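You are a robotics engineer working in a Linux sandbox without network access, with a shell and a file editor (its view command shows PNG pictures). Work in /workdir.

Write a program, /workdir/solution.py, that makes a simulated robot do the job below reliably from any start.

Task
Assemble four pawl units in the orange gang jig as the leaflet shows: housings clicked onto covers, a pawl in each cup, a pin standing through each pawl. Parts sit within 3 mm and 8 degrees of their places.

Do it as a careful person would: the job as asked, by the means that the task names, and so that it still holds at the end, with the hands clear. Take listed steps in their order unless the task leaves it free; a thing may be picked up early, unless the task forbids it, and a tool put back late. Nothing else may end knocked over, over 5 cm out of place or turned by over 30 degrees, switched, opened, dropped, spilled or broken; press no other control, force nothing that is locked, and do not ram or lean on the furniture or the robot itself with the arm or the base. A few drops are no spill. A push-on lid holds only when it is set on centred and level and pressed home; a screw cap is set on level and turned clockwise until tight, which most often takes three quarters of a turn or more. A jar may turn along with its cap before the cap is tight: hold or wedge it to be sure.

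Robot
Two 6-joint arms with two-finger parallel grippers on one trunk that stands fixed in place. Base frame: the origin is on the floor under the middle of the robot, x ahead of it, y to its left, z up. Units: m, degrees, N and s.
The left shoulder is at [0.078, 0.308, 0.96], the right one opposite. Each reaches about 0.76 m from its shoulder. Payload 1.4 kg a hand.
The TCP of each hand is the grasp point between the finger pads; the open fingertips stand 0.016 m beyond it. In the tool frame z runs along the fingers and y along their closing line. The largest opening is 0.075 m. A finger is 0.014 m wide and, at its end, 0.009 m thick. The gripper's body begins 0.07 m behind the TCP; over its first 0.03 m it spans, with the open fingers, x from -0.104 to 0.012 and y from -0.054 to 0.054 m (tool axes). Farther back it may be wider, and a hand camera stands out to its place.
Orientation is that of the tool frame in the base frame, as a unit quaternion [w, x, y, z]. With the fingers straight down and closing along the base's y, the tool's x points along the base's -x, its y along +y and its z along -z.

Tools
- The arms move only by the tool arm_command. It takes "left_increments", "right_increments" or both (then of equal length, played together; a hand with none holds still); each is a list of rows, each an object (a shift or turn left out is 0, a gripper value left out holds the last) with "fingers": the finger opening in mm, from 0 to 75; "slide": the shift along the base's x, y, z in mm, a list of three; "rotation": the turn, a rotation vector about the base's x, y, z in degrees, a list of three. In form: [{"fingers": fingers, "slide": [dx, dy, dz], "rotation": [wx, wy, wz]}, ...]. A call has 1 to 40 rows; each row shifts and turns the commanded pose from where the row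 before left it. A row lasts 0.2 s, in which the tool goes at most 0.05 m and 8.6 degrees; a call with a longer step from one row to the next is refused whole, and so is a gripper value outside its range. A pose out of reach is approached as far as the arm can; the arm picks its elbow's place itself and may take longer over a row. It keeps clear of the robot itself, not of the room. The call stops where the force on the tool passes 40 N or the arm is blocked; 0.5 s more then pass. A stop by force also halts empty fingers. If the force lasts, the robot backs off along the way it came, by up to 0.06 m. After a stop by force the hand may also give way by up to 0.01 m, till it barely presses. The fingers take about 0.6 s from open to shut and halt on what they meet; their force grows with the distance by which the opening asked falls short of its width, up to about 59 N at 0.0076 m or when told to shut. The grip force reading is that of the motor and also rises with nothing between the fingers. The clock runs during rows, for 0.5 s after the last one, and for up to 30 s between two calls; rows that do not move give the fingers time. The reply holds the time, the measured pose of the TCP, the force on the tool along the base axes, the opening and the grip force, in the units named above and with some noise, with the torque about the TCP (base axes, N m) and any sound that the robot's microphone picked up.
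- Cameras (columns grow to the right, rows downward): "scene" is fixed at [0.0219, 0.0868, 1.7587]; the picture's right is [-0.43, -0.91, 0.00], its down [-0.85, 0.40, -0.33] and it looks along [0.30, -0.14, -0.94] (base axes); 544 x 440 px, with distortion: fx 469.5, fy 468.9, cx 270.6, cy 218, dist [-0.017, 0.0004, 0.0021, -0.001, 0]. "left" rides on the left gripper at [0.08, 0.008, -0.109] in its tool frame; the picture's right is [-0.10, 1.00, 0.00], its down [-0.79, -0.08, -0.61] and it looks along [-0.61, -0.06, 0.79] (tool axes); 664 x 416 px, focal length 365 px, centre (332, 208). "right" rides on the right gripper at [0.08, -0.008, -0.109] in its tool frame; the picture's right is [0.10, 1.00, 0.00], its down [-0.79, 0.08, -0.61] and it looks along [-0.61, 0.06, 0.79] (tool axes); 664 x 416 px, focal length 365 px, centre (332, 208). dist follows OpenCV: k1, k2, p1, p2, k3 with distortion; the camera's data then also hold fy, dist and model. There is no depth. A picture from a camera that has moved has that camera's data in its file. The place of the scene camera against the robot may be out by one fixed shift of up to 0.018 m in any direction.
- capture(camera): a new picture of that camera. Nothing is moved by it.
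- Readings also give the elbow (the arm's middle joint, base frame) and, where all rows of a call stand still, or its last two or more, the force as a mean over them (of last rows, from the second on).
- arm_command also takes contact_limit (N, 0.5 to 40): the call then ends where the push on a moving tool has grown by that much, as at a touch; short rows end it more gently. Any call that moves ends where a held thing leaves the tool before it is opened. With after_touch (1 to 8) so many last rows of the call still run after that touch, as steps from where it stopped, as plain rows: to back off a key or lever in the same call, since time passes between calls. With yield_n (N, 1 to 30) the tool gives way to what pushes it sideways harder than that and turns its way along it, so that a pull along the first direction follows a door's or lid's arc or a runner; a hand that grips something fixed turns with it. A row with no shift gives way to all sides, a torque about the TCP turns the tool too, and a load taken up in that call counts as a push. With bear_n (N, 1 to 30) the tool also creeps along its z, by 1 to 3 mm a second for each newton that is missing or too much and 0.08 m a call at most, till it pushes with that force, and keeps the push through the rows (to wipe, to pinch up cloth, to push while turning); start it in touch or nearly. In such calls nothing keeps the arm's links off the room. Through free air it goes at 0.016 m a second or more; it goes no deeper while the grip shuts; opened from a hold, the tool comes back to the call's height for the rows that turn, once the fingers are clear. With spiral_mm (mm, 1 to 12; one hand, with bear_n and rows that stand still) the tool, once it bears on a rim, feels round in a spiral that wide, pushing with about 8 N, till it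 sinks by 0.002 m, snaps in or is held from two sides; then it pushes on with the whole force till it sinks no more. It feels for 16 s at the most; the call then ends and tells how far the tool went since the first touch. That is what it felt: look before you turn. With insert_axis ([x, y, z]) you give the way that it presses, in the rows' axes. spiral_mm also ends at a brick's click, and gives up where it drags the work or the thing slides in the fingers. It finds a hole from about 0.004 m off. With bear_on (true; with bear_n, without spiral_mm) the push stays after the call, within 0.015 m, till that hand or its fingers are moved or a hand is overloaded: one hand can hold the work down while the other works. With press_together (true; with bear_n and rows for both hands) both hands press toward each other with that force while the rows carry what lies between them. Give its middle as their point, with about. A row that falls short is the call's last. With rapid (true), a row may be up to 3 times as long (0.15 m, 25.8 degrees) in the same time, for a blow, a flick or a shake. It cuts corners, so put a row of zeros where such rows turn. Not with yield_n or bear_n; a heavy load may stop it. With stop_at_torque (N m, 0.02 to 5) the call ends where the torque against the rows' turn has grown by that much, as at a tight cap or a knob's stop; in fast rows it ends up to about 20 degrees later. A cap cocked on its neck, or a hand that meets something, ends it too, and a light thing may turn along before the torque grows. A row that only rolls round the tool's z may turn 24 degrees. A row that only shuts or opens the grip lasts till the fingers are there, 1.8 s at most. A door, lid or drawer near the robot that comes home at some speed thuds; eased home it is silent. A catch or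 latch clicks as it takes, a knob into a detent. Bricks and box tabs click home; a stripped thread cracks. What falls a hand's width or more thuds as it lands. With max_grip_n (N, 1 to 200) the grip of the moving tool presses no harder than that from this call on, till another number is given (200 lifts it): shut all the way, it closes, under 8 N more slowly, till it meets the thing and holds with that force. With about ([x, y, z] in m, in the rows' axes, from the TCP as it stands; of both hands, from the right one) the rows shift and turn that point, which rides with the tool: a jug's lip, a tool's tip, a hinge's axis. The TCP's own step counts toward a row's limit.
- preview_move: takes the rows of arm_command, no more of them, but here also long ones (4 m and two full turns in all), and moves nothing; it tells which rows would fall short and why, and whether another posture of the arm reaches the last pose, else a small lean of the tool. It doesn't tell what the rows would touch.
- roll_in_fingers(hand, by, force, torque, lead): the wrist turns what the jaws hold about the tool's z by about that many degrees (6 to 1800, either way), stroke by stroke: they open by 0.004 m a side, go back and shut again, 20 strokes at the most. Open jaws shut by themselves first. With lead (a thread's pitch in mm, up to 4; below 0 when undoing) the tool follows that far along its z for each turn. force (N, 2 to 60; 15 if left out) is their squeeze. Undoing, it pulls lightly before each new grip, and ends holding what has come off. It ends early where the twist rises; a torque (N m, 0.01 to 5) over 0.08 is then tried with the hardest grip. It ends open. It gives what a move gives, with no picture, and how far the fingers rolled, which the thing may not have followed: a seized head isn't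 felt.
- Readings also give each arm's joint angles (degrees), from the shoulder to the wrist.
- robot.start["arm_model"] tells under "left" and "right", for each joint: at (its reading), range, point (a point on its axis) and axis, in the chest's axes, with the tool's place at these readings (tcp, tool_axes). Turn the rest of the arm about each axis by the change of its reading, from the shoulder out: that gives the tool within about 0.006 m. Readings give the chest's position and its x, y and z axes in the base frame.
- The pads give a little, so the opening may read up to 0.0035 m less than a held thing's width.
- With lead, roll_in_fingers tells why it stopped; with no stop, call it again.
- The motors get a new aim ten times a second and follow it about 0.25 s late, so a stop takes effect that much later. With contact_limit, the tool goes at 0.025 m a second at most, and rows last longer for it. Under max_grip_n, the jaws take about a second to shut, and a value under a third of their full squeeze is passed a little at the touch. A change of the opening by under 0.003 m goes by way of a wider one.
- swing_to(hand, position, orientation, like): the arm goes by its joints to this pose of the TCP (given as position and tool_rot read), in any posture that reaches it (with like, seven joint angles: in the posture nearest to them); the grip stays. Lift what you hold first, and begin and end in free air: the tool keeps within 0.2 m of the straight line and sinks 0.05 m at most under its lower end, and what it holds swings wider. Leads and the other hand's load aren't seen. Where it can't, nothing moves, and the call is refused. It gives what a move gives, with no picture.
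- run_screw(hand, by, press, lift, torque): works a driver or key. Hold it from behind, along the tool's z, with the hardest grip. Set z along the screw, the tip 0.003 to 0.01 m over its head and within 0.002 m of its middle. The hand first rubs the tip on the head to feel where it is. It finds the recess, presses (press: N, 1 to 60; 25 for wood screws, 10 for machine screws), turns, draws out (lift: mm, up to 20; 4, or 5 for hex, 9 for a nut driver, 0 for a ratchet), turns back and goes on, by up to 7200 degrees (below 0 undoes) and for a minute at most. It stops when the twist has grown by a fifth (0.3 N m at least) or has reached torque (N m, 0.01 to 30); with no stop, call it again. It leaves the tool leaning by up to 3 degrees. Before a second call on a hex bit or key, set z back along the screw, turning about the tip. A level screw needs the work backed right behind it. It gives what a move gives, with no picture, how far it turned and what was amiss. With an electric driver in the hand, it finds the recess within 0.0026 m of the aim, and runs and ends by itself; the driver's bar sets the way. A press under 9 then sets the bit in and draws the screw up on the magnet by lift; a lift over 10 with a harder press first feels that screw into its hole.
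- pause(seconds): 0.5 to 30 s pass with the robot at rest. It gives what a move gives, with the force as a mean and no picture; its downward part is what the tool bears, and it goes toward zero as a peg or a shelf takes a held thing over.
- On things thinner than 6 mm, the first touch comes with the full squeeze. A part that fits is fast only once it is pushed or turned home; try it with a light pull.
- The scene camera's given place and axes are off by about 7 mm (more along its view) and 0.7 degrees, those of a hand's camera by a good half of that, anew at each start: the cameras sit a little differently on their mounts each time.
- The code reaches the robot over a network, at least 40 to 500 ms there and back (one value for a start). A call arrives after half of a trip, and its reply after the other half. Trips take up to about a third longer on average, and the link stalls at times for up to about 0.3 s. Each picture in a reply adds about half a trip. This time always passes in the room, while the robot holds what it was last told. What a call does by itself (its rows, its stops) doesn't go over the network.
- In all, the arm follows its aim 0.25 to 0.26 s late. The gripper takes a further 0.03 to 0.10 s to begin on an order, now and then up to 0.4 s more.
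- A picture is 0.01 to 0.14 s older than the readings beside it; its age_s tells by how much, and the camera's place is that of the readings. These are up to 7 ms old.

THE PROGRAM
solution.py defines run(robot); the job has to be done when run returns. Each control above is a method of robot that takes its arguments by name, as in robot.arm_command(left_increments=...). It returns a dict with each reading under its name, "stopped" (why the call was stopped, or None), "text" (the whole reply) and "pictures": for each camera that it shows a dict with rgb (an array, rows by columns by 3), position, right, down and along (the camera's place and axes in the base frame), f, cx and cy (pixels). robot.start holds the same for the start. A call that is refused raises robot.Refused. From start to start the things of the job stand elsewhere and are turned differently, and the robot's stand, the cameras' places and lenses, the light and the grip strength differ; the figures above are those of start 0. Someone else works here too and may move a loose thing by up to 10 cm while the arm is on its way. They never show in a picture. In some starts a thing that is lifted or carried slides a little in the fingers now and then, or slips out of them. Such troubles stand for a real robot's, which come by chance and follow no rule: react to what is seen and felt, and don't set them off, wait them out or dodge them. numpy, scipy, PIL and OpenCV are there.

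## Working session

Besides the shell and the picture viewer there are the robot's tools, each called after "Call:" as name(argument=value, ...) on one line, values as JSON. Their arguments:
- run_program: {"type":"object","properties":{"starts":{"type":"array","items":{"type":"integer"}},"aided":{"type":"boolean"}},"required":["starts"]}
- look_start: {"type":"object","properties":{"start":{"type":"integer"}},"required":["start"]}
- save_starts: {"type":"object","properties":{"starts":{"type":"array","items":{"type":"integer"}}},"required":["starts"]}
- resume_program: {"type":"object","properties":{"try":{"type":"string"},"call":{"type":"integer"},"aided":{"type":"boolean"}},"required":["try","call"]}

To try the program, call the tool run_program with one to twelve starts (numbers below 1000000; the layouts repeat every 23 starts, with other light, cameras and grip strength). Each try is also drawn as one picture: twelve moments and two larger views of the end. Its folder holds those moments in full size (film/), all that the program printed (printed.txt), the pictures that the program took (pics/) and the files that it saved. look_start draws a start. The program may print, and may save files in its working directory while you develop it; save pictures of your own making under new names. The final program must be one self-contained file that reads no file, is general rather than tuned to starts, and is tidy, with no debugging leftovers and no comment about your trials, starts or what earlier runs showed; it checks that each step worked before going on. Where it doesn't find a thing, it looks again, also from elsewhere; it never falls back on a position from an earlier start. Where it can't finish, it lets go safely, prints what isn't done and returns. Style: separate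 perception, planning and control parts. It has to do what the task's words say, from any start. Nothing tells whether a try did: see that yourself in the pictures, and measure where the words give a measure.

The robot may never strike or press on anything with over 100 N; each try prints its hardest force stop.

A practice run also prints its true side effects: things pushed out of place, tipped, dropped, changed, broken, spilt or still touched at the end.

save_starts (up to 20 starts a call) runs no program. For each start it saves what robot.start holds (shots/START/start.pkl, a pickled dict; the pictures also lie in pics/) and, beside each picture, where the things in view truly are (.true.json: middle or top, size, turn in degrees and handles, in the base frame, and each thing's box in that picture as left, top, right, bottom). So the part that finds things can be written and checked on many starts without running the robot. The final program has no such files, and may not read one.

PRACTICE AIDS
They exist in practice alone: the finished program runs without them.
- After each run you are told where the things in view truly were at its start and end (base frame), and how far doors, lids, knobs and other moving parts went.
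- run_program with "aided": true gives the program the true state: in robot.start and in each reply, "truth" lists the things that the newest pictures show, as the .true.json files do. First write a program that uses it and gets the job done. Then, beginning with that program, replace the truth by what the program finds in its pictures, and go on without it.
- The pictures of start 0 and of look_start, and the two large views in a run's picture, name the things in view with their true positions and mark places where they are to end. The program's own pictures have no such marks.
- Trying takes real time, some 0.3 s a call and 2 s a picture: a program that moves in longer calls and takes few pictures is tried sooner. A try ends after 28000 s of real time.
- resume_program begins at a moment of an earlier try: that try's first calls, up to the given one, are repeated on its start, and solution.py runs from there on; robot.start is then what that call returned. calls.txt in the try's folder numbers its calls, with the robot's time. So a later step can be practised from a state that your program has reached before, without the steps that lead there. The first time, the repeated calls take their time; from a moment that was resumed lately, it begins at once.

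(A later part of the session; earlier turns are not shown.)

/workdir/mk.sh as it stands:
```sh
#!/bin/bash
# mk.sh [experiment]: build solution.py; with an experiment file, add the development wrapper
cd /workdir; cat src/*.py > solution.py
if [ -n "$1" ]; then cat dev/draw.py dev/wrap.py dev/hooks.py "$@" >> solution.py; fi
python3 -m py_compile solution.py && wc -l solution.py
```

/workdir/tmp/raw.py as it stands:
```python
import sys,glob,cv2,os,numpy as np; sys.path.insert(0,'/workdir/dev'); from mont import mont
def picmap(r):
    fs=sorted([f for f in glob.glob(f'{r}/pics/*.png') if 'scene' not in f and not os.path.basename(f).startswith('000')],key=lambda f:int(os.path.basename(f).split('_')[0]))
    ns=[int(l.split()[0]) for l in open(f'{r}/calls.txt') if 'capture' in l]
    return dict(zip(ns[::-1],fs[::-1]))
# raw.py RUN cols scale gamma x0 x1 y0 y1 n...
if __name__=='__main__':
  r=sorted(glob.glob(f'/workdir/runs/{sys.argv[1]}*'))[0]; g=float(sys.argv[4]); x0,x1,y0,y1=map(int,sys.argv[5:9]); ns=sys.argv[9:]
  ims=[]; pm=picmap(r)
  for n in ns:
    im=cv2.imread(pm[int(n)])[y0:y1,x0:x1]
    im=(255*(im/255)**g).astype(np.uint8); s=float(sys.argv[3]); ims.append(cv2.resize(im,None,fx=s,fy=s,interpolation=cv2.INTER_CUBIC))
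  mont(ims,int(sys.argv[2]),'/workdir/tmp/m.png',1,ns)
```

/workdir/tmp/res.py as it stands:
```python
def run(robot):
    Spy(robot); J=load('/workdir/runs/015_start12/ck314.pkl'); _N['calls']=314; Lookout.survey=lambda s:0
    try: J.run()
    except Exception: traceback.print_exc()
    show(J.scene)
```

```bash
cd /workdir; cat src/g_plan.py
```

```text
# ============================================================================
# Planning
# ============================================================================

FINGERTIP = 17.3
# The room that a finger takes up, as boxes (low corner, high corner) with y counted from its inner face.
FINGER_BOXES = (((-7, 0, 5.3), (7, 9, FINGERTIP)), ((-32.5, 0, -12.7), (8, 10.2, 5.3)), ((-74, 0, -60), (8, 26, -12.7)))
# The hand behind its fingers as rounded boxes (low corner, high corner, radius): palm, wrist, camera.
BULK = (((-104, -54, -100), (12, 54, -60), 3), ((-75, -25, -235), (-15, 25, -100), 30),
        ((20, -10, -122), (87, 10, -118), 26))
ROBOT_STAND = (178, 145)
DOWNWARD = np.diag([-1.0, 1, -1])
YAWS = turn(UP, np.arange(0, 360, 30) * DEG)
# Leans at which a part may be let go, and their costs. Up to 60 degrees a pawl falls onto its flat side.
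LEANS = {0: 0, 12: 0.4, 24: 1.5, 34: 3, 44: 5, 52: 5, 59: 7, 100: 12, 115: 12, 180: 20}

Move = collections.namedtuple("Move", "side grasp opening goal direct")
Stroke = collections.namedtuple("Stroke", "side start end edge")


def hand_rotations(yaws, tilts):
    """Tool axes with level pads; a positive tilt points the fingers away from the camera."""
    return turn(UP, np.multiply(yaws, DEG)) @ turn(LEFT, np.multiply(tilts, -DEG)) @ DOWNWARD


def box_distance(coordinates, low, high):
    return np.sqrt(sum(np.square(c - c.clip(a, b)) for c, a, b in zip(coordinates, low, high)))


def hand_distance(points, width, bulk=BULK):
    """Distance of points in the tool's axes from the fingers and the bulk behind them."""
    x, y, z = np.ascontiguousarray(np.moveaxis(points, -1, 0), np.float32)
    folded = x, np.abs(y) - np.float32(width / 2), z
    return functools.reduce(np.minimum, [box_distance(folded, low, high) for low, high in FINGER_BOXES]
                            + [box_distance((x, y, z), low, high) - radius for low, high, radius in bulk])


def hand_corners(width):
    """The hand's outermost points, each with a radius."""
    finger = np.vstack([grid(*zip(low, high), [0]) for low, high in FINGER_BOXES]) + (0, width / 2, 0, 0)
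    table = np.vstack([finger, finger * (1, -1, 1, 1), *(grid(*zip(low, high), [r]) for low, high, r in BULK)])
    return table[:, :3], table[:, 3]


class Obstacles:
    """The bench, the wall on its right, the robot's own stand and the bodies that stand on the bench."""

    def __init__(self, scene, ignore=()):
        self.bodies = [body for body in scene.standing() if body not in ignore]
        self.margins = [10 * (body.kind == "leaflet") for body in self.bodies]
        self.unseen_leaflet, self.wall = not scene.one("leaflet"), scene.bench()[0, 1] + 25

    def distances(self, points):
        """Distance of points from each body and, last, from the stand."""
        return [*(body.shape.distance(apply(inv(body.pose), points)) - margin
                  for body, margin in zip(self.bodies, self.margins)),
                np.linalg.norm(np.maximum(points[..., ::2] - ROBOT_STAND, 0), axis=-1)]

    def distance(self, points):
        return np.min(self.distances(points), axis=0)

    def clearance(self, tools, width, load=None):
        """How far the hand stays from everything at each pose, with the points of a load if given."""
        corners, radii = hand_corners(width)
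        if load is not None:
            corners, radii = np.r_[corners, load], np.r_[radii, np.zeros(len(load))]
        corners = apply(tools, corners)
        to_bodies = self.distances(corners)
        distances = np.min([*to_bodies, corners[..., 2], corners[..., 1] - self.wall], axis=0)
        if self.unseen_leaflet:
            distances = np.minimum(distances, np.maximum(550 - corners[..., 0], corners[..., 2] - 290))
        nearest = (distances - radii).min(1)
        for body, margin, to_body in zip(self.bodies, self.margins, to_bodies):
            close = (to_body - radii).min(1) < np.minimum(nearest, 15) + 30
            if close.any():
                points = apply(inv(tools[close]) @ body.pose, body.shape.skin)
                nearest[close] = np.minimum(nearest[close], hand_distance(points, width).min(1) - margin)
        return nearest


def grasp_family(kind, width, line, yaws, tilts, depths, shifts, purchase):
    """Grasps that pinch a part along a line of contact.

    For each way of holding the hand and each depth of the fingertips beyond the line's middle, it
    keeps the sideways shift that covers the most of the line without touching the rest of the part.
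    """
    line, skin = np.linspace(*line, 15), shape_of(kind).skin
    for yaw, tilt, depth in grid(yaws, tilts, depths):
        rotation = hand_rotations(yaw, tilt)
        poses = pose(line[7], rotation) @ pose(grid(shifts, [0], [depth - FINGERTIP]))
        points = apply(inv(poses), skin[np.linalg.norm(skin - line[7], axis=1) < width / 2 + 40])
        free = np.min([hand_distance(points, width + more, ()).min(1) for more in (1.2, 6, 12)], axis=0) > 0.5
        x, _, z = np.moveaxis(apply(inv(poses), line), -1, 0)
        inset = np.min([FINGERTIP - z, FINGER_BOXES[0][1][0] - np.abs(x)], axis=0)
        covered = free * ramp(inset, 0, 2).mean(1) * np.linalg.norm(line[-1] - line[0])
        best = np.argmax(covered - 0.01 * np.abs(shifts))
        if covered[best] > 0.35 * purchase:
            yield Grasp(poses[best], poses[best], width, line[7], 3 * max(0, 1 - covered[best] / purchase))


def corner_grasps(corner):
    """Grasps that pinch a corner of the pawl's plate flatwise, just clear of the hub."""
    for swing, shift, flip, roll in grid((-28, -14, 0, 14, 28), (-3.5, 0, 3.5), (1, -1), (0, 12, 24, 34)):
        outward = turn(UP, swing * DEG) @ unit(corner)
        purchase, sideways = corner @ outward - 4.8, np.cross(outward, UP)
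        pinch = corner - purchase / 2 * outward + PAWL_PLATE / 2 * UP
        tool = pose((FINGERTIP - purchase / 2) * outward + shift * sideways,
                    np.c_[flip * sideways, flip * UP, -outward])
        yield Grasp(pose(pinch, turn(sideways, -roll * DEG)) @ tool, pose(pinch) @ tool, PAWL_PLATE, pinch,
                    2 * (4.8 - purchase) + abs(shift) / 4 + (roll / 28) ** 2)


def rim_grasps(corner, shifts):
    """Grasps that take an overturned pawl across its plate, from a corner to the opposite edge."""
    middle, heading = 1.85 * unit(corner), angle_about(UP, LEFT, corner) / DEG
    return grasp_family("pawl", 15.4, (middle, middle + PAWL_PLATE * UP), (heading, heading + 180),
                        np.arange(132, 229, 8), (3, 4.5), shifts, 3)


@functools.cache
def grasps_of(kind):
    """All grasps of a kind of part, as one Grasp of arrays."""
    around, tilts, shifts = np.arange(0, 360, 15), np.r_[-32:25:8, 28:53:4], np.arange(-8, 8.1, 1)
    if kind == "cover":
        rows = [*grasp_family(kind, 2 * BODY_RADIUS, ((0, 0, 12), (1, 0, 18)), (0, 180), tilts, (4, 6), shifts, 5.5),
                *(grasp._replace(cost=grasp.cost + 3) for grasp in grasp_family(
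                    kind, 69.7, ((5.8, 0, 12), (5.8, 0, 17)), (90, 270), tilts, (5,), shifts, 4))]
    elif kind == "housing":
        rows = grasp_family(kind, 22.44, ((0, 0, 21), (0, 0, 34)), around, tilts, (3, 6), shifts, 11)
    elif kind == "pawl":
        rows = list(grasp_family(kind, 7.6, ((0, 0, 3.4), (0, 0, PAWL_HEIGHT)), around, np.arange(-56, 57, 8),
                                 (-0.3, 0.8, 1.8), shifts, 3.5))
        for corner in np.array(PAWL_CORNERS):
            rows += [*corner_grasps(corner), *rim_grasps(corner, shifts)]
    else:
        head = (0, 0, PIN_LENGTH - 2), (0, 0, PIN_LENGTH)
        rows = [grasp._replace(cost=grasp.cost + ((tilt - 12) / 12) ** 2) for tilt in range(-8, 33, 8)
                for grasp in grasp_family(kind, 4.92, head, around, [tilt], [4.5], shifts, 2)]
    return Grasp(*map(np.array, zip(*rows)))


def approach_widths(width):
    """How far the fingers open to go round a part: as a rule, and where there is less and less room."""
    return np.minimum(75, np.add(width, (8, 5.5, 3.5) if width < 10 else (16, 10, 6)))


def release_width(width):
    return min(75, width + (3.6 if width < 4 else 6 if width < 10 else 9))


def reach_costs(rig, tools, most_lean=53):
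    """What it costs to work at tool poses; infinite where the arm cannot, or cannot lift from there.

    A leaning hand, a joint near its limit, an arm across the trunk and a stretched elbow each add to it.
    """
    costs = np.full(tools.shape[:-2], np.inf)
    upright = (tools[..., 2, 2] < -np.cos(most_lean * DEG)) & (rig.outward * tools[..., 1, 3] > -200)
    low, high = (rig.rough_postures(raised(tools[upright], lift)) for lift in (0, 60))
    slack = np.minimum(rig.chain.slack(low), rig.chain.slack(high))
    lean = np.arccos(np.clip(-tools[upright][:, 2, 2], -1, 1)) / DEG
    (crossing, _, elbow), lifted_elbow = low.T[:3] / DEG, high[:, 2] / DEG
    strains = np.maximum([lean / 28, (11 - slack) / 5, (crossing - 58) / 6, (55 - elbow) / 15,
                          (40 - lifted_elbow) / 6], 0)
    costs[upright] = np.where(slack > 2.5, np.square(strains).sum(0), np.inf)
    return costs


def shun_costs(side, tools, shunned):
    """The cost of tool poses that are like earlier ones, given as (side, pose), from which nothing came."""
    costs = np.zeros(len(tools))
    for other, tool in shunned:
        offsets = inv(tool) @ tools
        costs += 2.5 * (other == side) * (np.linalg.norm(offsets[:, :3, 3], axis=1) < 15) \
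            * (np.linalg.norm(rotvec(offsets), axis=1) < 12 * DEG)
    return costs


class Router:
    """Finds the cheapest way to bring a part to one of some goals, at once or by way of a set-down."""

    SET_DOWN = 4.0

    def __init__(self, scene, part, start, goals, goal_costs, stages=(), shunned=()):
        threaded = [pin for pin in scene.all("pin") if part.kind == "pawl" and apart(pin.pose, part.pose)[0] < 8]
        self.rigs, self.obstacles = scene.rigs, Obstacles(scene, [part, *threaded])
        self.grasps = grasps_of(part.kind)
        self.count, self.goal_costs = len(self.grasps.pose), np.reshape(goal_costs, (-1, 1))
        self.places = np.array([start, *goals, *stages])
        self.goals, self.stages = slice(1, 1 + len(goals)), slice(1 + len(goals), None)
        self.costs = np.full((len(self.places), len(SIDES) * self.count), np.inf)
        self.checked = np.zeros((len(self.places), self.count), bool)
        self.own, self.openings = np.tile(self.grasps.cost, len(SIDES)), np.zeros(self.count)
        tools = start @ self.grasps.pose
        self.costs[0] = np.hstack([reach_costs(self.rigs[side], tools) + shun_costs(side, tools, shunned)
                                   for side in SIDES])
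        self._estimate(self.goals)

    def _estimate(self, rows):
        rows = np.arange(len(self.places))[rows]
        for batch in np.array_split(rows, len(rows) // 30 + 1):
            tools = self.places[batch, None] @ self.grasps.settled
            self.costs[batch] = np.hstack([reach_costs(self.rigs[side], tools) for side in SIDES])

    def _tightness(self, tools, opening, lifts):
        room = np.array([self.obstacles.clearance(raised(tools, lift), opening) for lift in lifts])
        return np.where(room > 0.3, 1.2 * np.exp(-np.maximum(room, 0) / 1.5), np.inf).sum(0)

    def _check(self, place, ranking):
        """Adds the cost of tight clearance to the likeliest grasps at a place that are still unchecked."""
        ranking = np.where(self.checked[place], np.inf, ranking.reshape(len(SIDES), -1).min(0))
        batch = np.argsort(ranking)[:12]
        for width in set(self.grasps.width[batch]):
            chosen = batch[np.isfinite(ranking[batch]) & (self.grasps.width[batch] == width)]
            if len(chosen):
                tools = self.places[place] @ (self.grasps.settled if place else self.grasps.pose)[chosen]
                openings = [release_width(width)] if place else approach_widths(width)
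                costs = [self._tightness(tools, opening, (0, 4, 10, 22)) + 3 * rank
                         for rank, opening in enumerate(openings)] + self._tightness(tools, width, [0])
                self.costs[place].reshape(len(SIDES), -1)[:, chosen] += costs.min(0)
                self.checked[place, chosen] = True
                if not place:
                    self.openings[chosen] = openings[costs.argmin(0)]

    def _legs(self, staged):
        """The cheapest route by the present estimates: its cost, and its legs as (from, to, option)."""
        picking, placing = self.costs[0] + self.own, self.costs[self.goals] + self.goal_costs
        goal, option = np.unravel_index(np.argmin(picking + placing), placing.shape)
        best = picking[option] + placing[goal, option], [(0, 1 + goal, option)]
        if staged:
            there, onward = picking + self.costs[self.stages], self.costs[self.stages] + self.own + placing.min(0)
            distances = np.linalg.norm(self.places[self.stages, None, :3, 3] - self.places[:2, :3, 3], axis=2)
            nearer = distances[:, 1] < np.linalg.norm((self.places[0] - self.places[1])[:3, 3]) - 30
            totals = there.min(1) + distances.sum(1) / 400 \
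                + np.minimum(onward.min(1), np.where(nearer, 50 + distances[:, 1] / 20, np.inf))
            stage = np.argmin(totals)
            if totals[stage] + self.SET_DOWN < best[0]:
                place, option = self.stages.start + stage, onward[stage].argmin()
                legs = [(0, place, there[stage].argmin()), (place, 1 + placing[:, option].argmin(), option)]
                best = totals[stage] + self.SET_DOWN, legs[:1 + np.isfinite(onward[stage].min())]
        return best

    def _search(self, staged):
        for _ in range(400):
            cost, legs = self._legs(staged)
            unchecked = [(place, start, end) for start, end, option in legs for place in (start, end)
                         if not self.checked[place, option % self.count]]
            if not np.isfinite(cost) or not unchecked:
                return cost, legs
            place, start, end = unchecked[0]
            self._check(place, self.costs[start] + self.costs[end] + self.own)
        return np.inf, []

    def first_move(self):
        """The route's first move, which is `direct` if it ends on a goal; None if there is no way."""
        cost, legs = self._search(False)
        if cost > self.SET_DOWN + 2 and len(self.places) > self.stages.start:
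            self._estimate(self.stages)
            cost, legs = self._search(True)
        if not np.isfinite(cost):
            return None
        _, end, option = legs[0]
        side, grasp = divmod(option, self.count)
        return Move(SIDES[side], Grasp(*(field[grasp] for field in self.grasps)), self.openings[grasp],
                    self.places[end], end < self.goals.stop)


def free_spots(scene, part, count):
    """Bare places on the bench, spread evenly."""
    (near, right), (_, left) = scene.bench()
    spots = grid(np.arange(near + 65, 620, 12), np.arange(right + 150, left - 150, 12), [9])
    room = Obstacles(scene, [part]).distance(spots) - part.shape.radius
    merit, chosen = np.where(room > 6, np.minimum(room, 45), 0), []
    while merit.any() and len(chosen) < count:
        chosen.append(spots[np.argmax(merit - spots[:, 0] / 30 - 1e3 * (merit == 0))] * (1, 1, 0))
        merit[np.linalg.norm(spots[:, :2] - chosen[-1][:2], axis=1) < 55] = 0
    return np.reshape(chosen, (-1, 3))


def resting_poses(part, spots, rotations):
    """The part turned in each way, with its middle over each spot and its lowest point on the table."""
    frames = pose(rotation=rotations)
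    middles = apply(frames, part.shape.middle[None])[:, 0]
    middles[:, 2] = np.minimum(apply(frames, part.shape.corners)[..., 2].min(1), 0)
    return pose(spots[:, None] - middles, rotations).reshape(-1, 4, 4)


def spare_places(scene, part):
    """Where a part can be left upright for a while: a pin in the rack, the others on the bare table."""
    if part.kind != "pin":
        return resting_poses(part, free_spots(scene, part, 14), YAWS)
    feet = apply(scene.one("rack").pose, grid([0], SLOTS, [RACK_FLOOR]))
    feet = feet[Obstacles(scene, [part]).distance(feet + (PIN_LENGTH - 2) * UP) > 4]
    return pose(feet[:, None], YAWS).reshape(-1, 4, 4)


def leaning_places(scene, part, near, tops, most):
    """Poses and their costs in which a part can be let go over the bare table near a point.

    They lean by up to `most` degrees, such that one of the part's own directions `tops` comes toward upright.
    """
    spots = free_spots(scene, part, 14)
    spots = spots[np.argsort(np.linalg.norm(spots - near, axis=1) + spots[:, 0])[:4]]
    leans, drops = [lean for lean in LEANS if lean <= most], np.array([0, 2.5])
    rotations = YAWS[:, None, None] @ [turn(unit(np.cross(top, UP)), np.multiply(leans, DEG)) for top in tops]
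    places = raised(resting_poses(part, spots, rotations.reshape(-1, 3, 3))[:, None], drops).reshape(-1, 4, 4)
    return places, np.resize(np.add.outer([LEANS[lean] for lean in leans], 1.5 * drops), len(places))


def plan_move(scene, part, goals, goal_costs, shunned):
    """The next move toward a goal. A tipped part, other than a pin, is first stood up on the bare table."""
    tilt = tilt_of(part.pose)
    if tilt < 12 or part.kind == "pin":
        return Router(scene, part, part.pose, goals, goal_costs, spare_places(scene, part), shunned).first_move()
    tops = [part.pose[2, :3]] if tilt < 150 else [LEFT, -LEFT]
    places, costs = leaning_places(scene, part, part.middle, tops, tilt + 8 if part.small else 12)
    move = Router(scene, part, part.pose, places, costs, (), shunned).first_move()
    return move and move._replace(direct=False)


def level_way(heading):
    return turn(UP, heading * DEG) @ AHEAD


def plan_stroke(scene, part, point, span, headings, leans, shunned):
    """The cheapest level stroke of the shut fingers' leading edge through a point; None if there is no room.

    The hand leans into the stroke. `headings` and `leans` hold the choices with their costs.
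    """
    options, obstacles = [], Obstacles(scene, [part])
    for heading, lean, face in itertools.product(headings, leans, (90, 180, 270)):
        way, upright = level_way(heading), hand_rotations(heading + face, 0)
        edge, rotation = way @ upright * FINGER_BOXES[0][1] + FINGERTIP * UP, turn(np.cross(UP, way), lean * DEG)
        tools = pose(point + np.outer(np.linspace(*span, 5), way), rotation @ upright) @ pose(-edge)
        for side, rig in scene.rigs.items():
            cost = reach_costs(rig, tools, lean + 1).max() + shun_costs(side, tools[:1], shunned)[0]
            options.append((cost + headings[heading] + leans[lean], side, tools, edge))
    for cost, side, tools, edge in sorted(options, key=lambda option: option[0]):
        if np.isfinite(cost) and obstacles.clearance(np.r_[tools, raised(tools[::4], 20)], 0).min() > 1:
            return Stroke(side, tools[0], tools[-1], edge)
    return None


def plan_shove(scene, pawl, shunned):
    """A stroke that pushes a pawl out of an awkward place; best toward its flat side, onto which it may tip."""
    corners, obstacles = apply(pawl.pose, pawl.shape.corners), Obstacles(scene, [pawl])
    top, headings = corners[corners[:, 2] > corners[:, 2].max() - 1].mean(0), {}
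    for swerve in range(-180, 180, 30):
        heading = np.arctan2(-pawl.pose[1, 2], -pawl.pose[0, 2]) / DEG + swerve
        landing = (top + np.outer((7, 12, 17), level_way(heading))) * (1, 1, 0) + (corners[:, 2].min() + 6) * UP
        if obstacles.distance(landing).min() > 4:
            headings[heading] = abs(swerve) / 20
    return plan_stroke(scene, pawl, top - 5.5 * UP, (-9, 15), headings, {28: 0, 22: 1.2, 16: 2.4}, shunned)


def plan_drag(scene, shell, shunned):
    """A stroke that draws a cover or housing by its bore to where it lies nearer and freer."""
    skin, obstacles, headings = apply(shell.pose, shell.shape.skin), Obstacles(scene, [shell]), {}
    for heading, length in grid(range(0, 360, 15), (35, 65)):
        shift = length * level_way(heading)
        rooms = [obstacles.distance(skin + share * shift).min() for share in (0.3, 0.65, 1)]
        distance = min(np.linalg.norm(shell.middle + shift - rig.chain.points[0] * (1, 1, 0))
                       for rig in scene.rigs.values())
        if min(rooms) > 2:
            headings.setdefault(length, {})[heading] = max(distance - 500, 0) / 10 + 4 * ramp(rooms[-1], 25, 0)
    bore = apply(shell.pose, (BORE_TOPS[shell.kind] - 4) * UP)
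    strokes = (plan_stroke(scene, shell, bore, (-1, length), headings[length], dict.fromkeys((40, 48, 55, 62), 0),
                           shunned) for length in sorted(headings, reverse=True))
    return next(filter(None, strokes), None)


def tool_for(rig, place):
    """The tool pose at which the hand has its load at a place, or at each of many."""
    return place @ inv(rig.held.pose) @ rig.hand.pose


def load_pose(rig):
    return rig.camera() @ rig.held.pose


def foot_of(rig):
    """The origin of what the hand holds, in the tool's axes."""
    return (inv(rig.hand.pose) @ rig.held.pose)[:3, 3]


def stroke_after(place):
    """How the open fingers go sideways to lay a pawl flat that they have let go in a steep pose."""
    return -16 * unit(place[:3, 2] * (1, 1, 0)) * (40 < tilt_of(place) < 80)


def plan_release(scene, rig, places, costs):
    """The number of the best place at which the hand can leave its load as it lies; None if there is none."""
    tools, obstacles = tool_for(rig, places), Obstacles(scene)
    costs, best, least = costs + reach_costs(rig, tools), None, np.inf
    for index in np.argsort(costs)[:150]:
        if costs[index] >= least:
            break
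        way = pose([np.zeros(3), *(stroke_after(places[index]) + np.outer((0, 8, 22), UP))]) @ tools[index]
        room = obstacles.clearance(way, release_width(rig.grasp.width - 0.8)).min()
        cost = costs[index] + 2 * ramp(room, 2, 0)
        if room > 0 and cost < least:
            best, least = index, cost
    return best


def plan_set_down(scene, rig, wanted):
    """Where the hand can leave its load for a while: at the wanted place or else a spare one; None if nowhere."""
    def choices():
        if wanted is not None:
            yield wanted[None], 0
        here, places = rig.tool()[:3, 3], spare_places(scene, rig.held)
        yield places, np.linalg.norm(places[:, :3, 3] - here, axis=1) / 100
        yield leaning_places(scene, rig.held, here, [-tool_for(rig, np.eye(4))[:3, 2]], 180)

    for places, costs in choices():
        index = plan_release(scene, rig, places, costs)
        if index is not None:
            return places[index]
    return None


def drawn_back(rig, tool, retreats, lifts):
    """Reachable poses over a tool pose, each drawn back toward the shoulder; those with a straight elbow last."""
    back = unit((rig.chain.points[0] - tool[:3, 3]) * (1, 1, 0))
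    tools = rig.within_limits(pose(np.outer(retreats, back)) @ raised(tool, lifts))
    postures = rig.rough_postures(tools)
    order = np.argsort(postures[:, 2] < 27 * DEG, kind="stable")
    return tools[order[rig.chain.slack(postures[order]) > 1]]


def way_points(rig, tool):
    retreats, heights = grid((0, 40, 110), (90, 115, 150, 200)).T
    return drawn_back(rig, tool, retreats, np.maximum(heights - tool[2, 3], 0))


def plan_transit(scene, rig, goal, margin=12):
    """Tool poses by way of which the hand gets to a goal, lifting as little as is safe; None if there are none.

    Away from its ends the way keeps a margin from everything, or else a smaller one.
    """
    obstacles, start = Obstacles(scene), rig.tool()
    load = apply(inv(rig.hand.pose) @ rig.held.pose, thinned(rig.held.shape.skin, 8)) if rig.held else None
    ends = obstacles.clearance(np.array([start, goal]), rig.width, load)

    def are_clear(tools):
        distances = np.linalg.norm(tools[:, None, :3, 3] - [start[:3, 3], goal[:3, 3]], axis=2)
        needed = np.minimum(margin, (ends - 1 + margin / 80 * distances).min(1))
        return obstacles.clearance(tools, rig.width, load) >= needed

    @functools.cache
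    def is_open(first, second):
        return are_clear(rig.rough_tools(np.linspace(postures[first], postures[second], 13))).all()

    vias = np.array([*way_points(rig, start), *way_points(rig, goal), pose((330, 180 * rig.outward, 240), DOWNWARD)])
    tools = np.array([start, goal, *vias[are_clear(vias)]])
    postures, steps, low = rig.rough_postures(tools), tools[:, None, :3, 3] - tools[:, :3, 3], tools[:, 2, 3] < 82
    lengths = 30 + np.linalg.norm(steps, axis=2) + 50 * np.linalg.norm(postures[:, None] - postures, axis=2) \
        + 20 * np.maximum(36 - postures[:, 2] / DEG, 0)
    lengths[(low[:, None] | low) & (np.linalg.norm(steps[..., :2], axis=2) > 42)] = np.inf
    while rig.chain.slack(postures[1]) > 1:
        previous, route = dijkstra(lengths, indices=0, return_predecessors=True)[1], [1]
        if previous[1] < 0:
            break
        while route[0]:
            route.insert(0, previous[route[0]])
        blocked = next((leg for leg in zip(route, route[1:]) if not is_open(*leg)), None)
        if blocked is None:
            return tools[route[1:]]
        lengths[blocked] = np.inf
    return plan_transit(scene, rig, goal, margin / 2) if margin > 4 else None


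def parking_pose(scene, rig):
    """A high pose on the arm's own side."""
    return pose((270, np.clip(450 * rig.outward, *(scene.bench()[:, 1] + (125, -100))), 240), DOWNWARD)


def plan_view(scene, rig, target, distance, yaw=0, tilt=0, avoid=()):
    """The cost and the tool pose of a view of a point, as near as may be to a wanted yaw and tilt.

    The point shows just above the fingertips. Directions near those in `avoid` cost more, and so does
    an arm that is stretched out, or folded so far that the camera comes near the shoulder.
    """
    options = grid(np.arange(-150, 151, 15), np.arange(-30, 41, 10), distance * np.array([1, 1.15, 1.35, 1.7]))
    rotations = hand_rotations(options[:, 0], options[:, 1])
    camera = inv(rig.hand.pose)
    sight = rotations @ camera[:3, :3] @ unit((0, -0.29, 1))
    tools = pose(target - options[:, 2:] * sight - rotations @ camera[:3, 3], rotations)
    postures = rig.rough_postures(tools)
    slack, (shoulder, elbow) = rig.chain.slack(postures), postures.T[1:3] / DEG
    strains = np.maximum([(10 - slack) / 5, (42 - elbow) / 6, (elbow - 130) / 4, (-8 - shoulder) / 4], 0)
    costs = ((options[:, 0] - yaw) / 40) ** 2 + ((options[:, 1] - tilt) / 20) ** 2 \
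        + 6 * (options[:, 2] / distance - 1) + np.square(strains).sum(0)
    for direction in avoid:
        costs += 6 * ramp(sight @ direction, np.cos(28 * DEG), 1)
    costs[(slack < 3) | (strains.max(0) > 2.5)] = np.inf
    obstacles = Obstacles(scene)
    for batch in np.array_split(np.argsort(costs)[:np.isfinite(costs).sum()], 30):
        if len(batch):
            rays = target - np.linspace(25, 120, 20)[:, None] * sight[batch, None]
            room = np.min([obstacles.clearance(tools[batch], width) for width in (rig.width, 40, 75)], axis=0)
            good = (room > 14) & (obstacles.distance(rays).min(1) > 4)
            if good.any():
                return costs[batch[good][0]], tools[batch[good][0]]
    return np.inf, None
```

```bash
cd /workdir; ls runs/044_start125; tail -12 runs/044_start125/log.txt; tail -3 runs/044_start125/calls.txt; ls runs/044_start125/pics | tail -4; ls runs/044_start125/film; ls dev; cat tmp/t139.py; cat res.sh | head -30
```

```text
ck248.pkl
ck30.pkl
ck312.pkl
ck371.pkl
ck407.pkl
ck490.pkl
ck531.pkl
ck580.pkl
ck651.pkl
ck721.pkl
ck814.pkl
log.txt
ov
pics
printed.txt
raw.pkl
solution.py
[826 1480s] look right 0.3s shift [0.42 0.04] han0.90/722 rac0.76/1355 pin0.53/79
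[827 1483s] fingers 0 3.3 jitter [0.3 0.  0.1]
[828 1483s] tip [-4.2  0. ] 0.15 - [0. 0. 0.] foot [ 6.   0.1 35.7] sd [1.2 0.7 0.9]
[828 1483s] look right 0.2s shift [1.27 0.11] rac0.77/1340
[828 1483s] GRIPPED w 3.3 [ 0.   0.  -1.   0.2  0.   0. ]
[829 1487s] move r [ 538.  -277.5   76. ] by 32.0 err [-0.1   0.03 -1.41] rot [-0.01  0.16  0.02] F [0.3, -0.2, -0.5] w 3.3
[830 1487s] tip [0.2 0.5] 0.31 - [0. 0. 0.] foot [ 6.6  0.1 36.9] sd [0.8 0.7 0.4]
[830 1487s] look right 2.3s shift [1.16 0.05] rac0.82/1383
[830 1487s] PICKED pin w 3.3 inhand [ 0.1  0.  -1.   0.2  0.   0. ]
[831 1493s] move r [ 537.8 -277.5  115. ] by 39.2 err [ 0.06 -0.34 -2.46] rot [-0.    0.07 -0.01] F [-0.1, -0.1, -0.8] w 3.3
[832 1497s] move r [412.2  70.7 120.2] by 370.6 err [-0.25 -1.49 -0.86] rot [-0.17  0.16 -0.3 ] F [-3.7, -3.9, 0.2] w 3.3
[833 1497s] tip [-1.  0.] 0.32 - [0. 0. 0.] foot [ 6.6  0.1 36.9] sd [0.8 0.7 0.4]
889_right.json
889_right.png
892_right.json
892_right.png
ba.py
base0.py
base1.py
common.py
data2.pkl
draw.py
dry.py
e1.py
e2.py
e3.py
e4.py
fake.py
hooks.py
kin.py
lib.py
models.py
mont.py
par_cover.json
par_hand.json
par_housing.json
par_jig.json
par_pawl.json
par_pin.json
par_rack.json
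par_strip.json
wrap.py
x1.py
x10.py
x2.py
x3.py
x4.py
x5.py
x6.py
x7.py
x8.py
x9.py
import sys,json,numpy as np,cv2
sys.path.insert(0,'/workdir/tmp'); sys.path.insert(0,'/workdir/dev')
from raw import picmap; from mont import mont
r='/workdir/runs/045_start139'; pm=picmap(r); P=np.array([0.636,0.224,0.745]); out=[]
T={int(l.split()[0]):float(l.split()[1]) for l in open(r+'/calls.txt')}
print(len(pm),min(pm))
for n in sorted(pm):
    d=json.load(open(pm[n].replace('.png','.json'))); v=P-d['position']; c=np.array([v@d[k] for k in ('right','down','along')])
    u=c[:2]/c[2]*d['f']+(d['cx'],d['cy'])
    if 0<c[2]<0.28 and 60<u[0]<600 and 20<u[1]<260: out.append((n,u,c[2]))
print([(n,int(T[n])) for n,_,_ in out][:70])
sel=out[:24]
mont([cv2.resize(cv2.imread(pm[n])[:300,100:564],None,fx=0.68,fy=0.68) for n,u,z in sel],6,'/workdir/tmp/m.png',1,[str(n) for n,_,_ in sel])
#!/bin/bash
# res.sh RUN CALL [extra]: build a solution that resumes from a checkpoint
r=$(ls -d /workdir/runs/$1*|head -1)
cat > /workdir/tmp/res.py <<F
def run(robot):
    Spy(robot); J=load('$r/ck$2.pkl'); _N['calls']=$2; Lookout.survey=lambda s:0
    try: J.run()
    except Exception: traceback.print_exc()
    show(J.scene)
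F
/workdir/mk.sh /workdir/tmp/res.py $3tail: cannot open 'runs/044_start125/calls.txt' for reading: No such file or directory
ls: cannot access 'runs/044_start125/film': No such file or directory
```

```bash
cd /workdir; cat src/d_track.py
```

```text
# ============================================================================
# Perception
# ============================================================================

# Weights of red, green and blue; the least of their sums falls off toward the outside of each kind of edge.
CUES = {"white": [(0.1, 0.45, 0.45)], "orange": [(1, 0, 0)], "blue": [(0, 0, 1)], "dark": [(-0.2, -0.4, -0.4)],
        "grey": [(0.5, 0, -1), (-1, 0, 0.5)], "on orange": [(-1, 0, 0)], "any": [(0.33, 0.33, 0.33)],
        "neutral": [(1, 0, -1), (-1, 0, 1)], "pale": [(1, 0, 0), (0, 0, 1)],
        "finger": [(1, -0.7, -0.7), (-0.6, 0, 0.2)]}


class Values:
    """Estimated numbers."""

    def __init__(self, values):
        self.values = np.array(values, float)
        self.size = self.values.size

    def nudge(self, change):
        self.values = self.values + change.reshape(self.values.shape)


class Placed:
    """Something with an estimated pose."""

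    size = 6

    def __init__(self, frame):
        self.pose = frame

    def nudge(self, change):
        self.pose = self.pose @ from_twist(change)


class Body(Placed):
    """A thing of known shape. While a hand carries it, its pose is given in that camera's axes.

    A `loose` one may be moved by others, a `buried` one is out of sight, a `clicked` one was heard to
    snap home, and `misses` counts the latest pictures in a row that should have shown it and did not.
    """

    buried, clicked, misses = False, False, 0

    def __init__(self, kind, frame, carrier=None):
        super().__init__(frame)
        self.kind, self.shape, self.carrier, self.loose = kind, shape_of(kind), carrier, kind in PARTS

    @property
    def small(self):
        return self.shape.small

    @property
    def missable(self):
        """Whether a picture can tell that it is gone; a pin is too faint for that."""
        return self.loose and self.kind != "pin"

    @property
    def least_share(self):
        """How much of its outline a picture must bear out to show it."""
        return 0.4 if self.missable else 0.24

    @property
    def middle(self):
        return apply(self.pose, self.shape.middle)


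class Belief:
    """One joint Gaussian over the errors of all that is estimated."""

    def __init__(self):
        self.nodes, self.cov = [], np.zeros((0, 0))

    def span(self, *nodes):
        starts = dict(zip(self.nodes, np.cumsum([0] + [node.size for node in self.nodes])))
        return np.concatenate([starts[node] + np.arange(node.size) for node in nodes])

    def of(self, *nodes):
        span = self.span(*nodes)
        return self.cov[np.ix_(span, span)]

    def tie(self, node, noise, parents=()):
        """Makes a node's error the sum of noise and of its parents' errors, each through a matrix."""
        if node not in self.nodes:
            self.nodes.append(node)
            self.cov = np.pad(self.cov, (0, node.size))
        rows, own = np.zeros((node.size, len(self.cov))), self.span(node)
        for parent, matrix in parents:
            rows[:, self.span(parent)] += matrix
        cross = rows @ self.cov
        self.cov[own], self.cov[:, own] = cross, cross.T
        self.cov[np.ix_(own, own)] = cross @ rows.T + noise

    def loosen(self, node, noise):
        self.tie(node, noise, [(node, np.eye(node.size))])

    def fade(self, node, kept, deviations):
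        """Forgets all but a share of what is known of each of a node's values."""
        node.values = node.values * kept.reshape(node.values.shape)
        self.tie(node, np.diag(np.square(deviations) * (1 - kept ** 2)), [(node, np.diag(kept))])

    def drop(self, node):
        own = self.span(node)
        self.cov = np.delete(np.delete(self.cov, own, 0), own, 1)
        self.nodes.remove(node)

    def update(self, nodes, information, pull):
        """Takes in a measurement of some nodes, given in information form."""
        span = self.span(*nodes)
        gain = self.cov[:, span] @ np.linalg.inv(np.eye(len(span)) + information @ self.of(*nodes))
        self.cov = self.cov - gain @ information @ self.cov[span]
        self.cov = (self.cov + self.cov.T) / 2
        nudge_all(self.nodes, gain @ pull)

    def measure(self, nodes, rows, residuals, deviations):
        weighted = np.transpose(rows) / np.square(deviations)
        self.update(nodes, weighted @ rows, weighted @ residuals)


def nudge_all(nodes, change):
    for node, part in zip(nodes, np.split(change, np.cumsum([node.size for node in nodes]))):
        node.nudge(part)


def camera_pose(picture):
    return pose(1000 * np.asarray(picture["position"], float),
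                orthogonal(np.c_[picture["right"], picture["down"], picture["along"]]))


def tool_pose(reply, side):
    return pose(1000 * np.asarray(reply[side + "_position"], float),
                Rotation.from_quat(np.roll(reply[side + "_tool_rot"], -1)).as_matrix())


def joint_angles(reply, side):
    return np.delete(reply[side + "_joint angles"], 2) * DEG


class Rig:
    """Where a hand and its camera truly are, given what the motors read.

    Each link is off its motor by an offset, a sag under load, a share of the gear's play and a
    remainder that wanders as the arm moves. Every picture refines these, and also the `bloom`:
    by how many pixels this camera shows each kind of edge too far out and, last, by how many
    millimetres the fingers are wider open than they read.
    """

    PLAY = 0.145 * DEG
    WANDER = np.array([0.08, 0.1, 0.1, 0.15, 0.15, 0.15]) * DEG

    def __init__(self, belief, start, side):
        self.belief, self.side, self.chain = belief, side, Chain(start, side)
        self.outward = np.sign(self.chain.points[0, 1])
        self.mount = inv(tool_pose(start, side)) @ camera_pose(start["pictures"][side])
        self.hand = Body("hand", inv(self.mount), side)
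        self.errors = Values([np.zeros(6), np.zeros(6), (1, 0, 0, 0, 0.7, 0.7), np.zeros(6)])
        self.table, self.bloom = Values([740.0]), Values(np.zeros(len(CUES) + 1))
        self.angles, self.play = joint_angles(start, side), np.zeros(6)
        self.joints = self.chain.fitted(tool_pose(start, side), self.angles)
        self.held, self.grasp, self.sureness, self.sightings = None, None, 0.0, []
        deviations = np.r_[np.full(6, 2 * DEG), np.full(6, 0.3 * DEG), np.full(6, 0.3), self.WANDER]
        belief.tie(self.errors, np.diag(deviations ** 2))
        belief.tie(self.table, np.diag([12.0 ** 2]))
        belief.tie(self.bloom, 0.35 ** 2 * np.eye(self.bloom.size))
        lever = adjoint(self.mount)
        belief.tie(self.hand, lever @ spread(4.5, 0.4) @ lever.T)
        self.open_to(1000 * start[side + "_width"])

    def open_to(self, width):
        self.width, self.hand.shape = width, shape_of("hand").opened(width)

    def read(self, reply):
        self.angles = joint_angles(reply, self.side)
        self.follow(tool_pose(reply, self.side))
        self.open_to(1000 * reply[self.side + "_width"])

    def follow(self, read_tool):
        joints = self.chain.fitted(read_tool, self.angles)
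        travel = np.abs(joints - self.joints) / DEG
        self.joints, self.play = joints, self.play_at(joints)
        self.unsettle(np.exp(-travel / 3 - np.linalg.norm(travel) / 40))

    def unsettle(self, kept):
        """Forgets all but a share of what is known of the wandering remainder."""
        self.belief.fade(self.errors, np.r_[np.ones(18), np.broadcast_to(kept, 6)], np.tile(self.WANDER, 4))

    def play_at(self, joints):
        return np.clip(self.play - (joints - self.joints), -self.PLAY, self.PLAY)

    def causes(self, joints):
        return np.array([np.ones(6), self.chain.loads(joints), self.play_at(joints), np.ones(6)])

    def links(self, joints):
        return joints + (self.errors.values * self.causes(joints)).sum(0)

    def tool(self, joints=None):
        return raised(self.chain.forward(self.links(self.joints if joints is None else joints)),
                      -self.table.values[0])

    def camera(self):
        return self.tool() @ inv(self.hand.pose)

    def camera_parents(self):
        """How the camera's pose hangs on what is estimated."""
        links = self.links(self.joints)
        points, axes = self.chain.screws(links)
        to_camera = adjoint(self.hand.pose @ inv(self.chain.forward(links)))
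        by_link = to_camera @ np.c_[np.cross(points, axes), axes].T
        return [(self.errors, np.hstack([by_link * cause for cause in self.causes(self.joints)])),
                (self.table, -to_camera[:, 2:3]), (self.hand, -adjoint(self.hand.pose))]

    def rough_postures(self, tools):
        """What the motors would read with the hand at many poses, to within a degree."""
        return self.chain.inverse(raised(tools, self.table.values[0])) + self.joints - self.links(self.joints)

    def rough_tools(self, postures):
        return raised(self.chain.forward(postures - self.joints + self.links(self.joints)), -self.table.values[0])

    def within_limits(self, tools):
        """Poses near the given ones that keep the joints off their limits; not a number beyond the arm's length."""
        low, high = self.chain.limits
        return self.rough_tools(np.clip(self.rough_postures(tools), low + 2.5 * DEG, high - 2.5 * DEG))

    def posture(self, tool):
        """What the motors will read once the hand has gone from here to this pose."""
        links, joints = self.chain.posture(raised(tool, self.table.values[0])), self.joints
        for _ in range(12):
            joints = joints + links - self.links(joints)
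        return joints


def sample(image, pixels):
    pixels = np.asarray(pixels, np.float32)
    return cv2.remap(image, pixels[..., 0], pixels[..., 1], cv2.INTER_LINEAR, borderMode=cv2.BORDER_REPLICATE)


def ramp(values, low, high):
    return np.clip((values - low) / (high - low), 0, 1)


def surroundings(image):
    """An image with its small dark spots filled in."""
    return cv2.morphologyEx(image, cv2.MORPH_CLOSE, np.ones((55, 55), np.uint8))


class View(Placed):
    """One picture of a hand's camera, with that camera's estimated pose."""

    def __init__(self, picture, rig):
        super().__init__(rig.camera())
        self.rig, self.rgb = rig, np.asarray(picture["rgb"], np.float32)
        self.focal = float(picture["f"])
        self.centre = np.array([picture["cx"], picture["cy"]], float) - 0.5
        self.limit = np.array([self.rgb.shape[1] - 1, 0.76 * self.rgb.shape[0]])
        self.clear = np.ones(self.rgb.shape[:2], bool)
        self.images, self.scores = {}, {}

    def pixels(self, points):
        """Projects points that are given in the camera's axes."""
        return points[..., :2] / np.maximum(points[..., 2:], 1) * self.focal + self.centre

    def project(self, points):
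        return self.pixels(apply(inv(self.pose), points))

    def inside(self, pixels, margin=0):
        """Whether pixels lie in the part of the picture that the palm leaves free."""
        return np.all((pixels >= margin) & (pixels <= self.limit - margin), axis=-1)

    def shows(self, pixels):
        column, row = np.moveaxis(np.clip(pixels, 0, self.limit).astype(int), -1, 0)
        return self.inside(pixels, 2) & self.clear[row, column]

    def to_camera(self, body):
        return body.pose if body.carrier else inv(self.pose) @ body.pose

    def covered(self, bodies, margin):
        """A mask of the pixels that some bodies cover, with a margin round them."""
        covered = np.zeros(self.rgb.shape[:2], np.uint8)
        for body in bodies:
            for corners in body.shape.lumps():
                outline = np.clip(self.pixels(apply(self.to_camera(body), corners)), -3000, 3000)
                cv2.fillConvexPoly(covered, cv2.convexHull(np.round(outline).astype(np.int32)), 1)
        return cv2.dilate(covered, np.ones((2 * margin + 1,) * 2, np.uint8))

    def mask_out(self, bodies):
        self.clear = self.clear & (self.covered(bodies, 4) == 0)

    def cue(self, name, blur=0):
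        """A grey picture in which the named material is brighter than what lies around it."""
        if (name, blur) not in self.images:
            self.images[name, blur] = cv2.GaussianBlur(self.cue(name), (0, 0), blur) if blur \
                else np.min([self.rgb @ weights for weights in np.float32(CUES[name])], axis=0)
        return self.images[name, blur]

    def material(self, name):
        """A picture that steps up by about one where the named material begins."""
        if (name, "material") not in self.images:
            colours = cv2.GaussianBlur(self.rgb, (0, 0), 0.7) + 4
            red, green, blue = np.moveaxis(colours, -1, 0)
            if name == "orange":
                image = ramp(red / green, 1.25, 1.5) * ramp(red, 35, 60)
            elif name == "white":
                image = np.log(np.maximum(colours.min(-1), 50))
            elif name == "blue":
                table = (green > 1.2 * red) & (blue > 0.95 * green) & (blue < 1.4 * green) & (green > 40)
                cast = np.median((blue / green)[table]) if table.any() else 1.15
                image = ramp(blue / green / cast, 1.08, 1.22) * ramp(blue, 45, 70)
            else:
                tint = np.clip(np.maximum(blue - 0.75 * red, red - 1.2 * blue), 0, 120)
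                teal = np.log(green / red)
                teal -= np.median(teal[~self.clear])
                table = surroundings(teal)
                image = np.maximum(ramp(tint / (surroundings(tint) + 1), 0.36, 0.22),
                                   ramp(table, 0.08, 0.14) * ramp(teal / np.maximum(table, 0.1), 0.45, 0.25))
                image *= ramp(red / blue, 1.9, 1.6) * ramp(blue, 150, 115)
            self.images[name, "material"] = image.astype(np.float32)
        return self.images[name, "material"]


def first_met(view, points, bodies, beyond=False):
    """The number of the first body on the sight line to each point (in the camera's axes), or past it; else -1."""
    rays, met = unit(points), np.full(len(points), -1)
    far = np.linalg.norm(points, axis=1) + 500 * beyond
    for number, body in enumerate(bodies):
        frame = view.to_camera(body)
        middle, back = apply(frame, body.shape.middle), inv(frame)
        near = np.nonzero(middle @ middle - (rays @ middle) ** 2 < body.shape.radius ** 2)[0]
        if len(near):
            distances = body.shape.meets(back[:3, 3], rays[near] @ back[:3, :3].T, far[near])
            met[near[distances < far[near]]], far[near] = number, distances
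    return met


class Edges:
    """The edge samples of one body that a view shows, about one to three pixels."""

    def __init__(self, view, body, others):
        self.view, self.body = view, body
        shape, frame = body.shape, view.to_camera(body)
        back = frame[:3, :3].T
        points, first, second = apply(frame, shape.points), shape.first @ back, shape.second @ back
        facing_first, facing_second = (first * points).sum(1) < 0, (second * points).sum(1) < 0
        across = np.cross(unit(points), shape.tangents @ back)
        extent = np.linalg.norm(across, axis=1) * shape.length * view.focal / np.maximum(points[:, 2], 1)
        usable = np.where(shape.rim, facing_second, facing_first != facing_second)
        usable &= (points[:, 2] > 15) & view.inside(view.pixels(points), 4)
        index = np.nonzero(usable)[0]
        index = index[np.diff(np.r_[0, np.cumsum(extent[index])] // (1.5 if body.small else 3)) > 0]
        points, rim, across = points[index], shape.rim[index, None], unit(across[index])
        flank = np.where(rim, shape.first[index] * (1, 1, 0) @ back, first[index] + second[index])
        across *= np.sign((across * flank).sum(1))[:, None]
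        lift = 1.3 * shape.voxel
        outer = points + lift * np.where(rim, unit(flank) / 2 + second[index], across)
        keep = first_met(view, outer - lift / 2 * unit(points), [body]) < 0
        keep[keep] = first_met(view, outer[keep] - 1.5 * unit(points[keep]), others) < 0
        if shape.shade:
            beside, outline = points + np.maximum(1.5 * lift, 0.004 * points[:, 2:]) * across, keep & ~rim[:, 0]
            unlike = np.array([other.shape.shade != shape.shade for other in (body, *others)] + [True])
            keep[outline] = unlike[first_met(view, beside[outline], (body, *others), beyond=True)]
        if keep.any() and not body.carrier:
            keep[keep] = view.shows(view.pixels(points[keep]))
        self.index, self.across = index[keep], across[keep] @ back.T
        self.extent = np.maximum(extent[self.index], 1.5 if body.small else 3)
        self.cues = shape.cues[self.index]
        self.project()

    def project(self):
        """Projects the samples anew; `rows` gives their shift in pixels per twist of the body and bloom."""
        view, shape, frame = self.view, self.body.shape, self.view.to_camera(self.body)
        rotation = frame[:3, :3]
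        local = shape.points[self.index]
        points = apply(frame, local)
        self.pixels, self.depth = view.pixels(points), points[:, 2]
        along = view.pixels(points + 0.1 * shape.tangents[self.index] @ rotation.T) - self.pixels
        outward = view.pixels(points + 0.1 * self.across @ rotation.T) - self.pixels
        normals = unit(along[:, ::-1] * (1, -1))
        self.normals = normals * np.where((normals * outward).sum(1) < 0, -1, 1)[:, None]
        scaled = self.normals * view.focal / points[:, 2:]
        by_point = np.c_[scaled, -(scaled * points[:, :2]).sum(1) / self.depth] @ rotation
        self.rows = np.c_[by_point, np.cross(local, by_point), self.cues[:, None] == np.array(list(CUES)),
                          (self.cues == "finger") * np.sign(local[:, 1]) * by_point[:, 1] / 2]
        self.pixels += (self.rows[:, 6:] @ view.rig.bloom.values)[:, None] * self.normals

    def greys(self, pixels, blur=0):
        """Each sample's cue at a row of pixels."""
        greys = np.zeros(pixels.shape[:2], np.float32)
        for cue in set(self.cues):
            greys[self.cues == cue] = sample(self.view.cue(cue, blur), pixels[self.cues == cue])
        return greys

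    def slide(self, deviation):
        """Offsets along the normals after the one shift of the whole outline that suits the picture best."""
        steps = np.linspace(-3, 3, 2 * int(min(2 * deviation, 16)) + 1) * deviation
        shifts = grid(steps, steps)
        gain = np.median(self.depth) / self.depth
        blur = 1 if deviation < 10 else 2
        pixels = self.pixels[:, None] + gain[:, None, None] * shifts
        inner, outer = (self.greys(pixels + k * blur * self.normals[:, None], blur) for k in (-1.5, 1.5))
        step = np.clip(8 * (inner - outer) / (np.abs(inner) + np.abs(outer) + 50), -1, 1)
        step[self.cues == "any"] = np.abs(step[self.cues == "any"]) / 2
        merit = self.extent @ step / self.extent.sum() - 0.012 * (shifts ** 2).sum(1) / deviation ** 2
        return gain * (self.normals @ shifts[merit.argmax()]), np.full(len(gain), ramp(merit.max(), 0.1, 0.5))

    def search(self, reach):
        """Offset in pixels along the normal, and strength, of the likeliest edge at each sample."""
        reach = np.broadcast_to(reach, len(self.index))[:, None]
        half = int(2 * reach.max()) + 6
        offsets = np.arange(-half, half + 1) * 0.5
        line = self.pixels[:, None] + offsets[:, None] * self.normals[:, None]
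        sideways = (self.normals[:, ::-1] * (1, -1) * np.minimum(self.extent / 3, 1.5)[:, None])[:, None]
        profile = sum(self.greys(line + k * sideways) for k in (-1, 0, 1)) / 3
        slope = -2 * ndimage.gaussian_filter1d(profile, 1.2, axis=1, order=1)
        slope[self.cues == "any"] = np.abs(slope[self.cues == "any"])
        contrast = slope / (np.abs(ndimage.gaussian_filter1d(profile, 3, axis=1)) + 25)
        peak = (slope >= np.roll(slope, 1, 1)) & (slope > np.roll(slope, -1, 1)) & (np.abs(offsets) <= reach)
        merit = (peak & self.view.inside(line, 1)) * np.sqrt(np.clip(contrast, 0, 0.4)) \
            * np.exp(-(offsets / reach) ** 2)
        rows, best = np.arange(len(line)), np.clip(merit.argmax(1), 1, 2 * half - 1)
        before, at, after = (slope[rows, best + k] for k in (-1, 0, 1))
        fine = np.clip((before - after) / np.minimum(before - 2 * at + after, -1e-6) / 2, -1, 1)
        return offsets[best] + fine / 2, ramp(contrast[rows, best], 0.025, 0.095) * (merit[rows, best] > 0)

    def agreement(self):
        """The length of edge, in pixels, that the picture bears out, and the length that it should."""
        offsets, strength = self.search(2.0)
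        return np.array([np.minimum(1, 2 * strength) * np.exp(-(offsets / 1.2) ** 2) @ self.extent,
                         self.extent.sum()])


class Fit:
    """Trial poses for views and bodies, under which the bodies' edges lie on the pictures'.

    `shares` tells for each body how much of its visible edge was found, `lengths` how long that edge is.
    """

    REACHES = (9, 7, 5, 3.5, 2.5, 2, 2)

    def __init__(self, scene, views, bodies, first_guess=()):
        self.belief = scene.belief
        self.nodes = [*views, *bodies, *dict.fromkeys(view.rig.bloom for view in views)]
        self.prior = self.belief.of(*self.nodes)
        self.state = np.r_[first_guess, np.zeros(len(self.prior) - len(first_guess))]
        self.information, self.pull = np.zeros_like(self.prior), np.zeros(len(self.prior))
        saved, edges = [dict(vars(node)) for node in self.nodes], []
        nudge_all(self.nodes, self.state)
        for step, reach in enumerate(self.REACHES):
            if step in (0, 3):
                edges = [Edges(view, body, scene.others(view, body)) for view in views for body in bodies]
                edges = [edge for edge in edges if len(edge.index) >= 6]
            self._solve([self._measure(edge, reach, slide=step == 0) for edge in edges], reach)
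            self._restore(saved)
            nudge_all(self.nodes, self.state)
            for edge in edges:
                edge.project()
        totals = {body: sum((e.agreement() for e in edges if e.body is body), np.zeros(2)) for body in bodies}
        self.lengths = {body: length for body, (_, length) in totals.items()}
        self.shares = {body: found / max(length, 1) for body, (found, length) in totals.items()}
        self.poses = {body: body.pose for body in bodies}
        self._restore(saved)

    def _restore(self, saved):
        for node, fields in zip(self.nodes, saved):
            vars(node).update(fields)

    def _measure(self, edges, reach, slide):
        starts = dict(zip(self.nodes, np.cumsum([0] + [node.size for node in self.nodes])))
        bloom = edges.view.rig.bloom
        link = np.zeros((6 + bloom.size, len(self.state)))
        link[:6, starts[edges.body] + np.arange(6)] = np.eye(6)
        link[6:, starts[bloom] + np.arange(bloom.size)] = np.eye(bloom.size)
        if not edges.body.carrier:
            link[:6, starts[edges.view] + np.arange(6)] = -adjoint(inv(edges.view.to_camera(edges.body)))
        deviations = np.sqrt(np.abs((edges.rows @ (link @ self.prior @ link.T) * edges.rows).sum(1)))
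        typical = np.percentile(deviations, 70)
        offsets, strength = edges.slide(min(typical, 20)) if slide and typical > 2 \
            else edges.search(np.clip(3 * deviations, 2.5, max(reach, 2.5)))
        weights = strength * edges.extent / 3 / max(1.0, edges.extent.sum() / 600) ** 0.5
        pixel = np.median(edges.depth) / edges.view.focal
        slop = np.diag(np.r_[[pixel] * 3, [pixel / edges.body.shape.radius] * 3, np.ones(bloom.size)] ** 2) / 16
        return link, edges.rows, offsets + edges.rows @ link @ self.state, weights, slop, slide and typical > 2

    def _solve(self, measurements, reach):
        """Robust least squares; `slop` keeps any one outline from counting as exact."""
        for scale in reach * np.array([0.6, 0.4, 0.3, 0.25]):
            self.information, self.pull = np.zeros_like(self.prior), np.zeros(len(self.prior))
            for link, rows, offsets, weights, slop, slid in measurements:
                misfit = (offsets - rows @ link @ self.state) / scale * (not slid)
                weighted = rows.T * (weights / (1 + misfit ** 2) ** 2 / max(0.5, reach / 4) ** 2)
                soft = link.T @ np.linalg.inv(np.eye(len(link)) + weighted @ rows @ slop * (100 if slid else 1))
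                self.information += soft @ weighted @ rows @ link
                self.pull += soft @ weighted @ offsets
            self.state = self.prior @ np.linalg.solve(np.eye(len(self.state)) + self.information @ self.prior,
                                                      self.pull)

    def commit(self):
        self.belief.update(self.nodes, self.information, self.pull)
```

Call:
save_starts(starts=[139])

```text
shots/139: start.pkl, pics/000_scene.true.json, pics/000_right.true.json, pics/000_left.true.json
```

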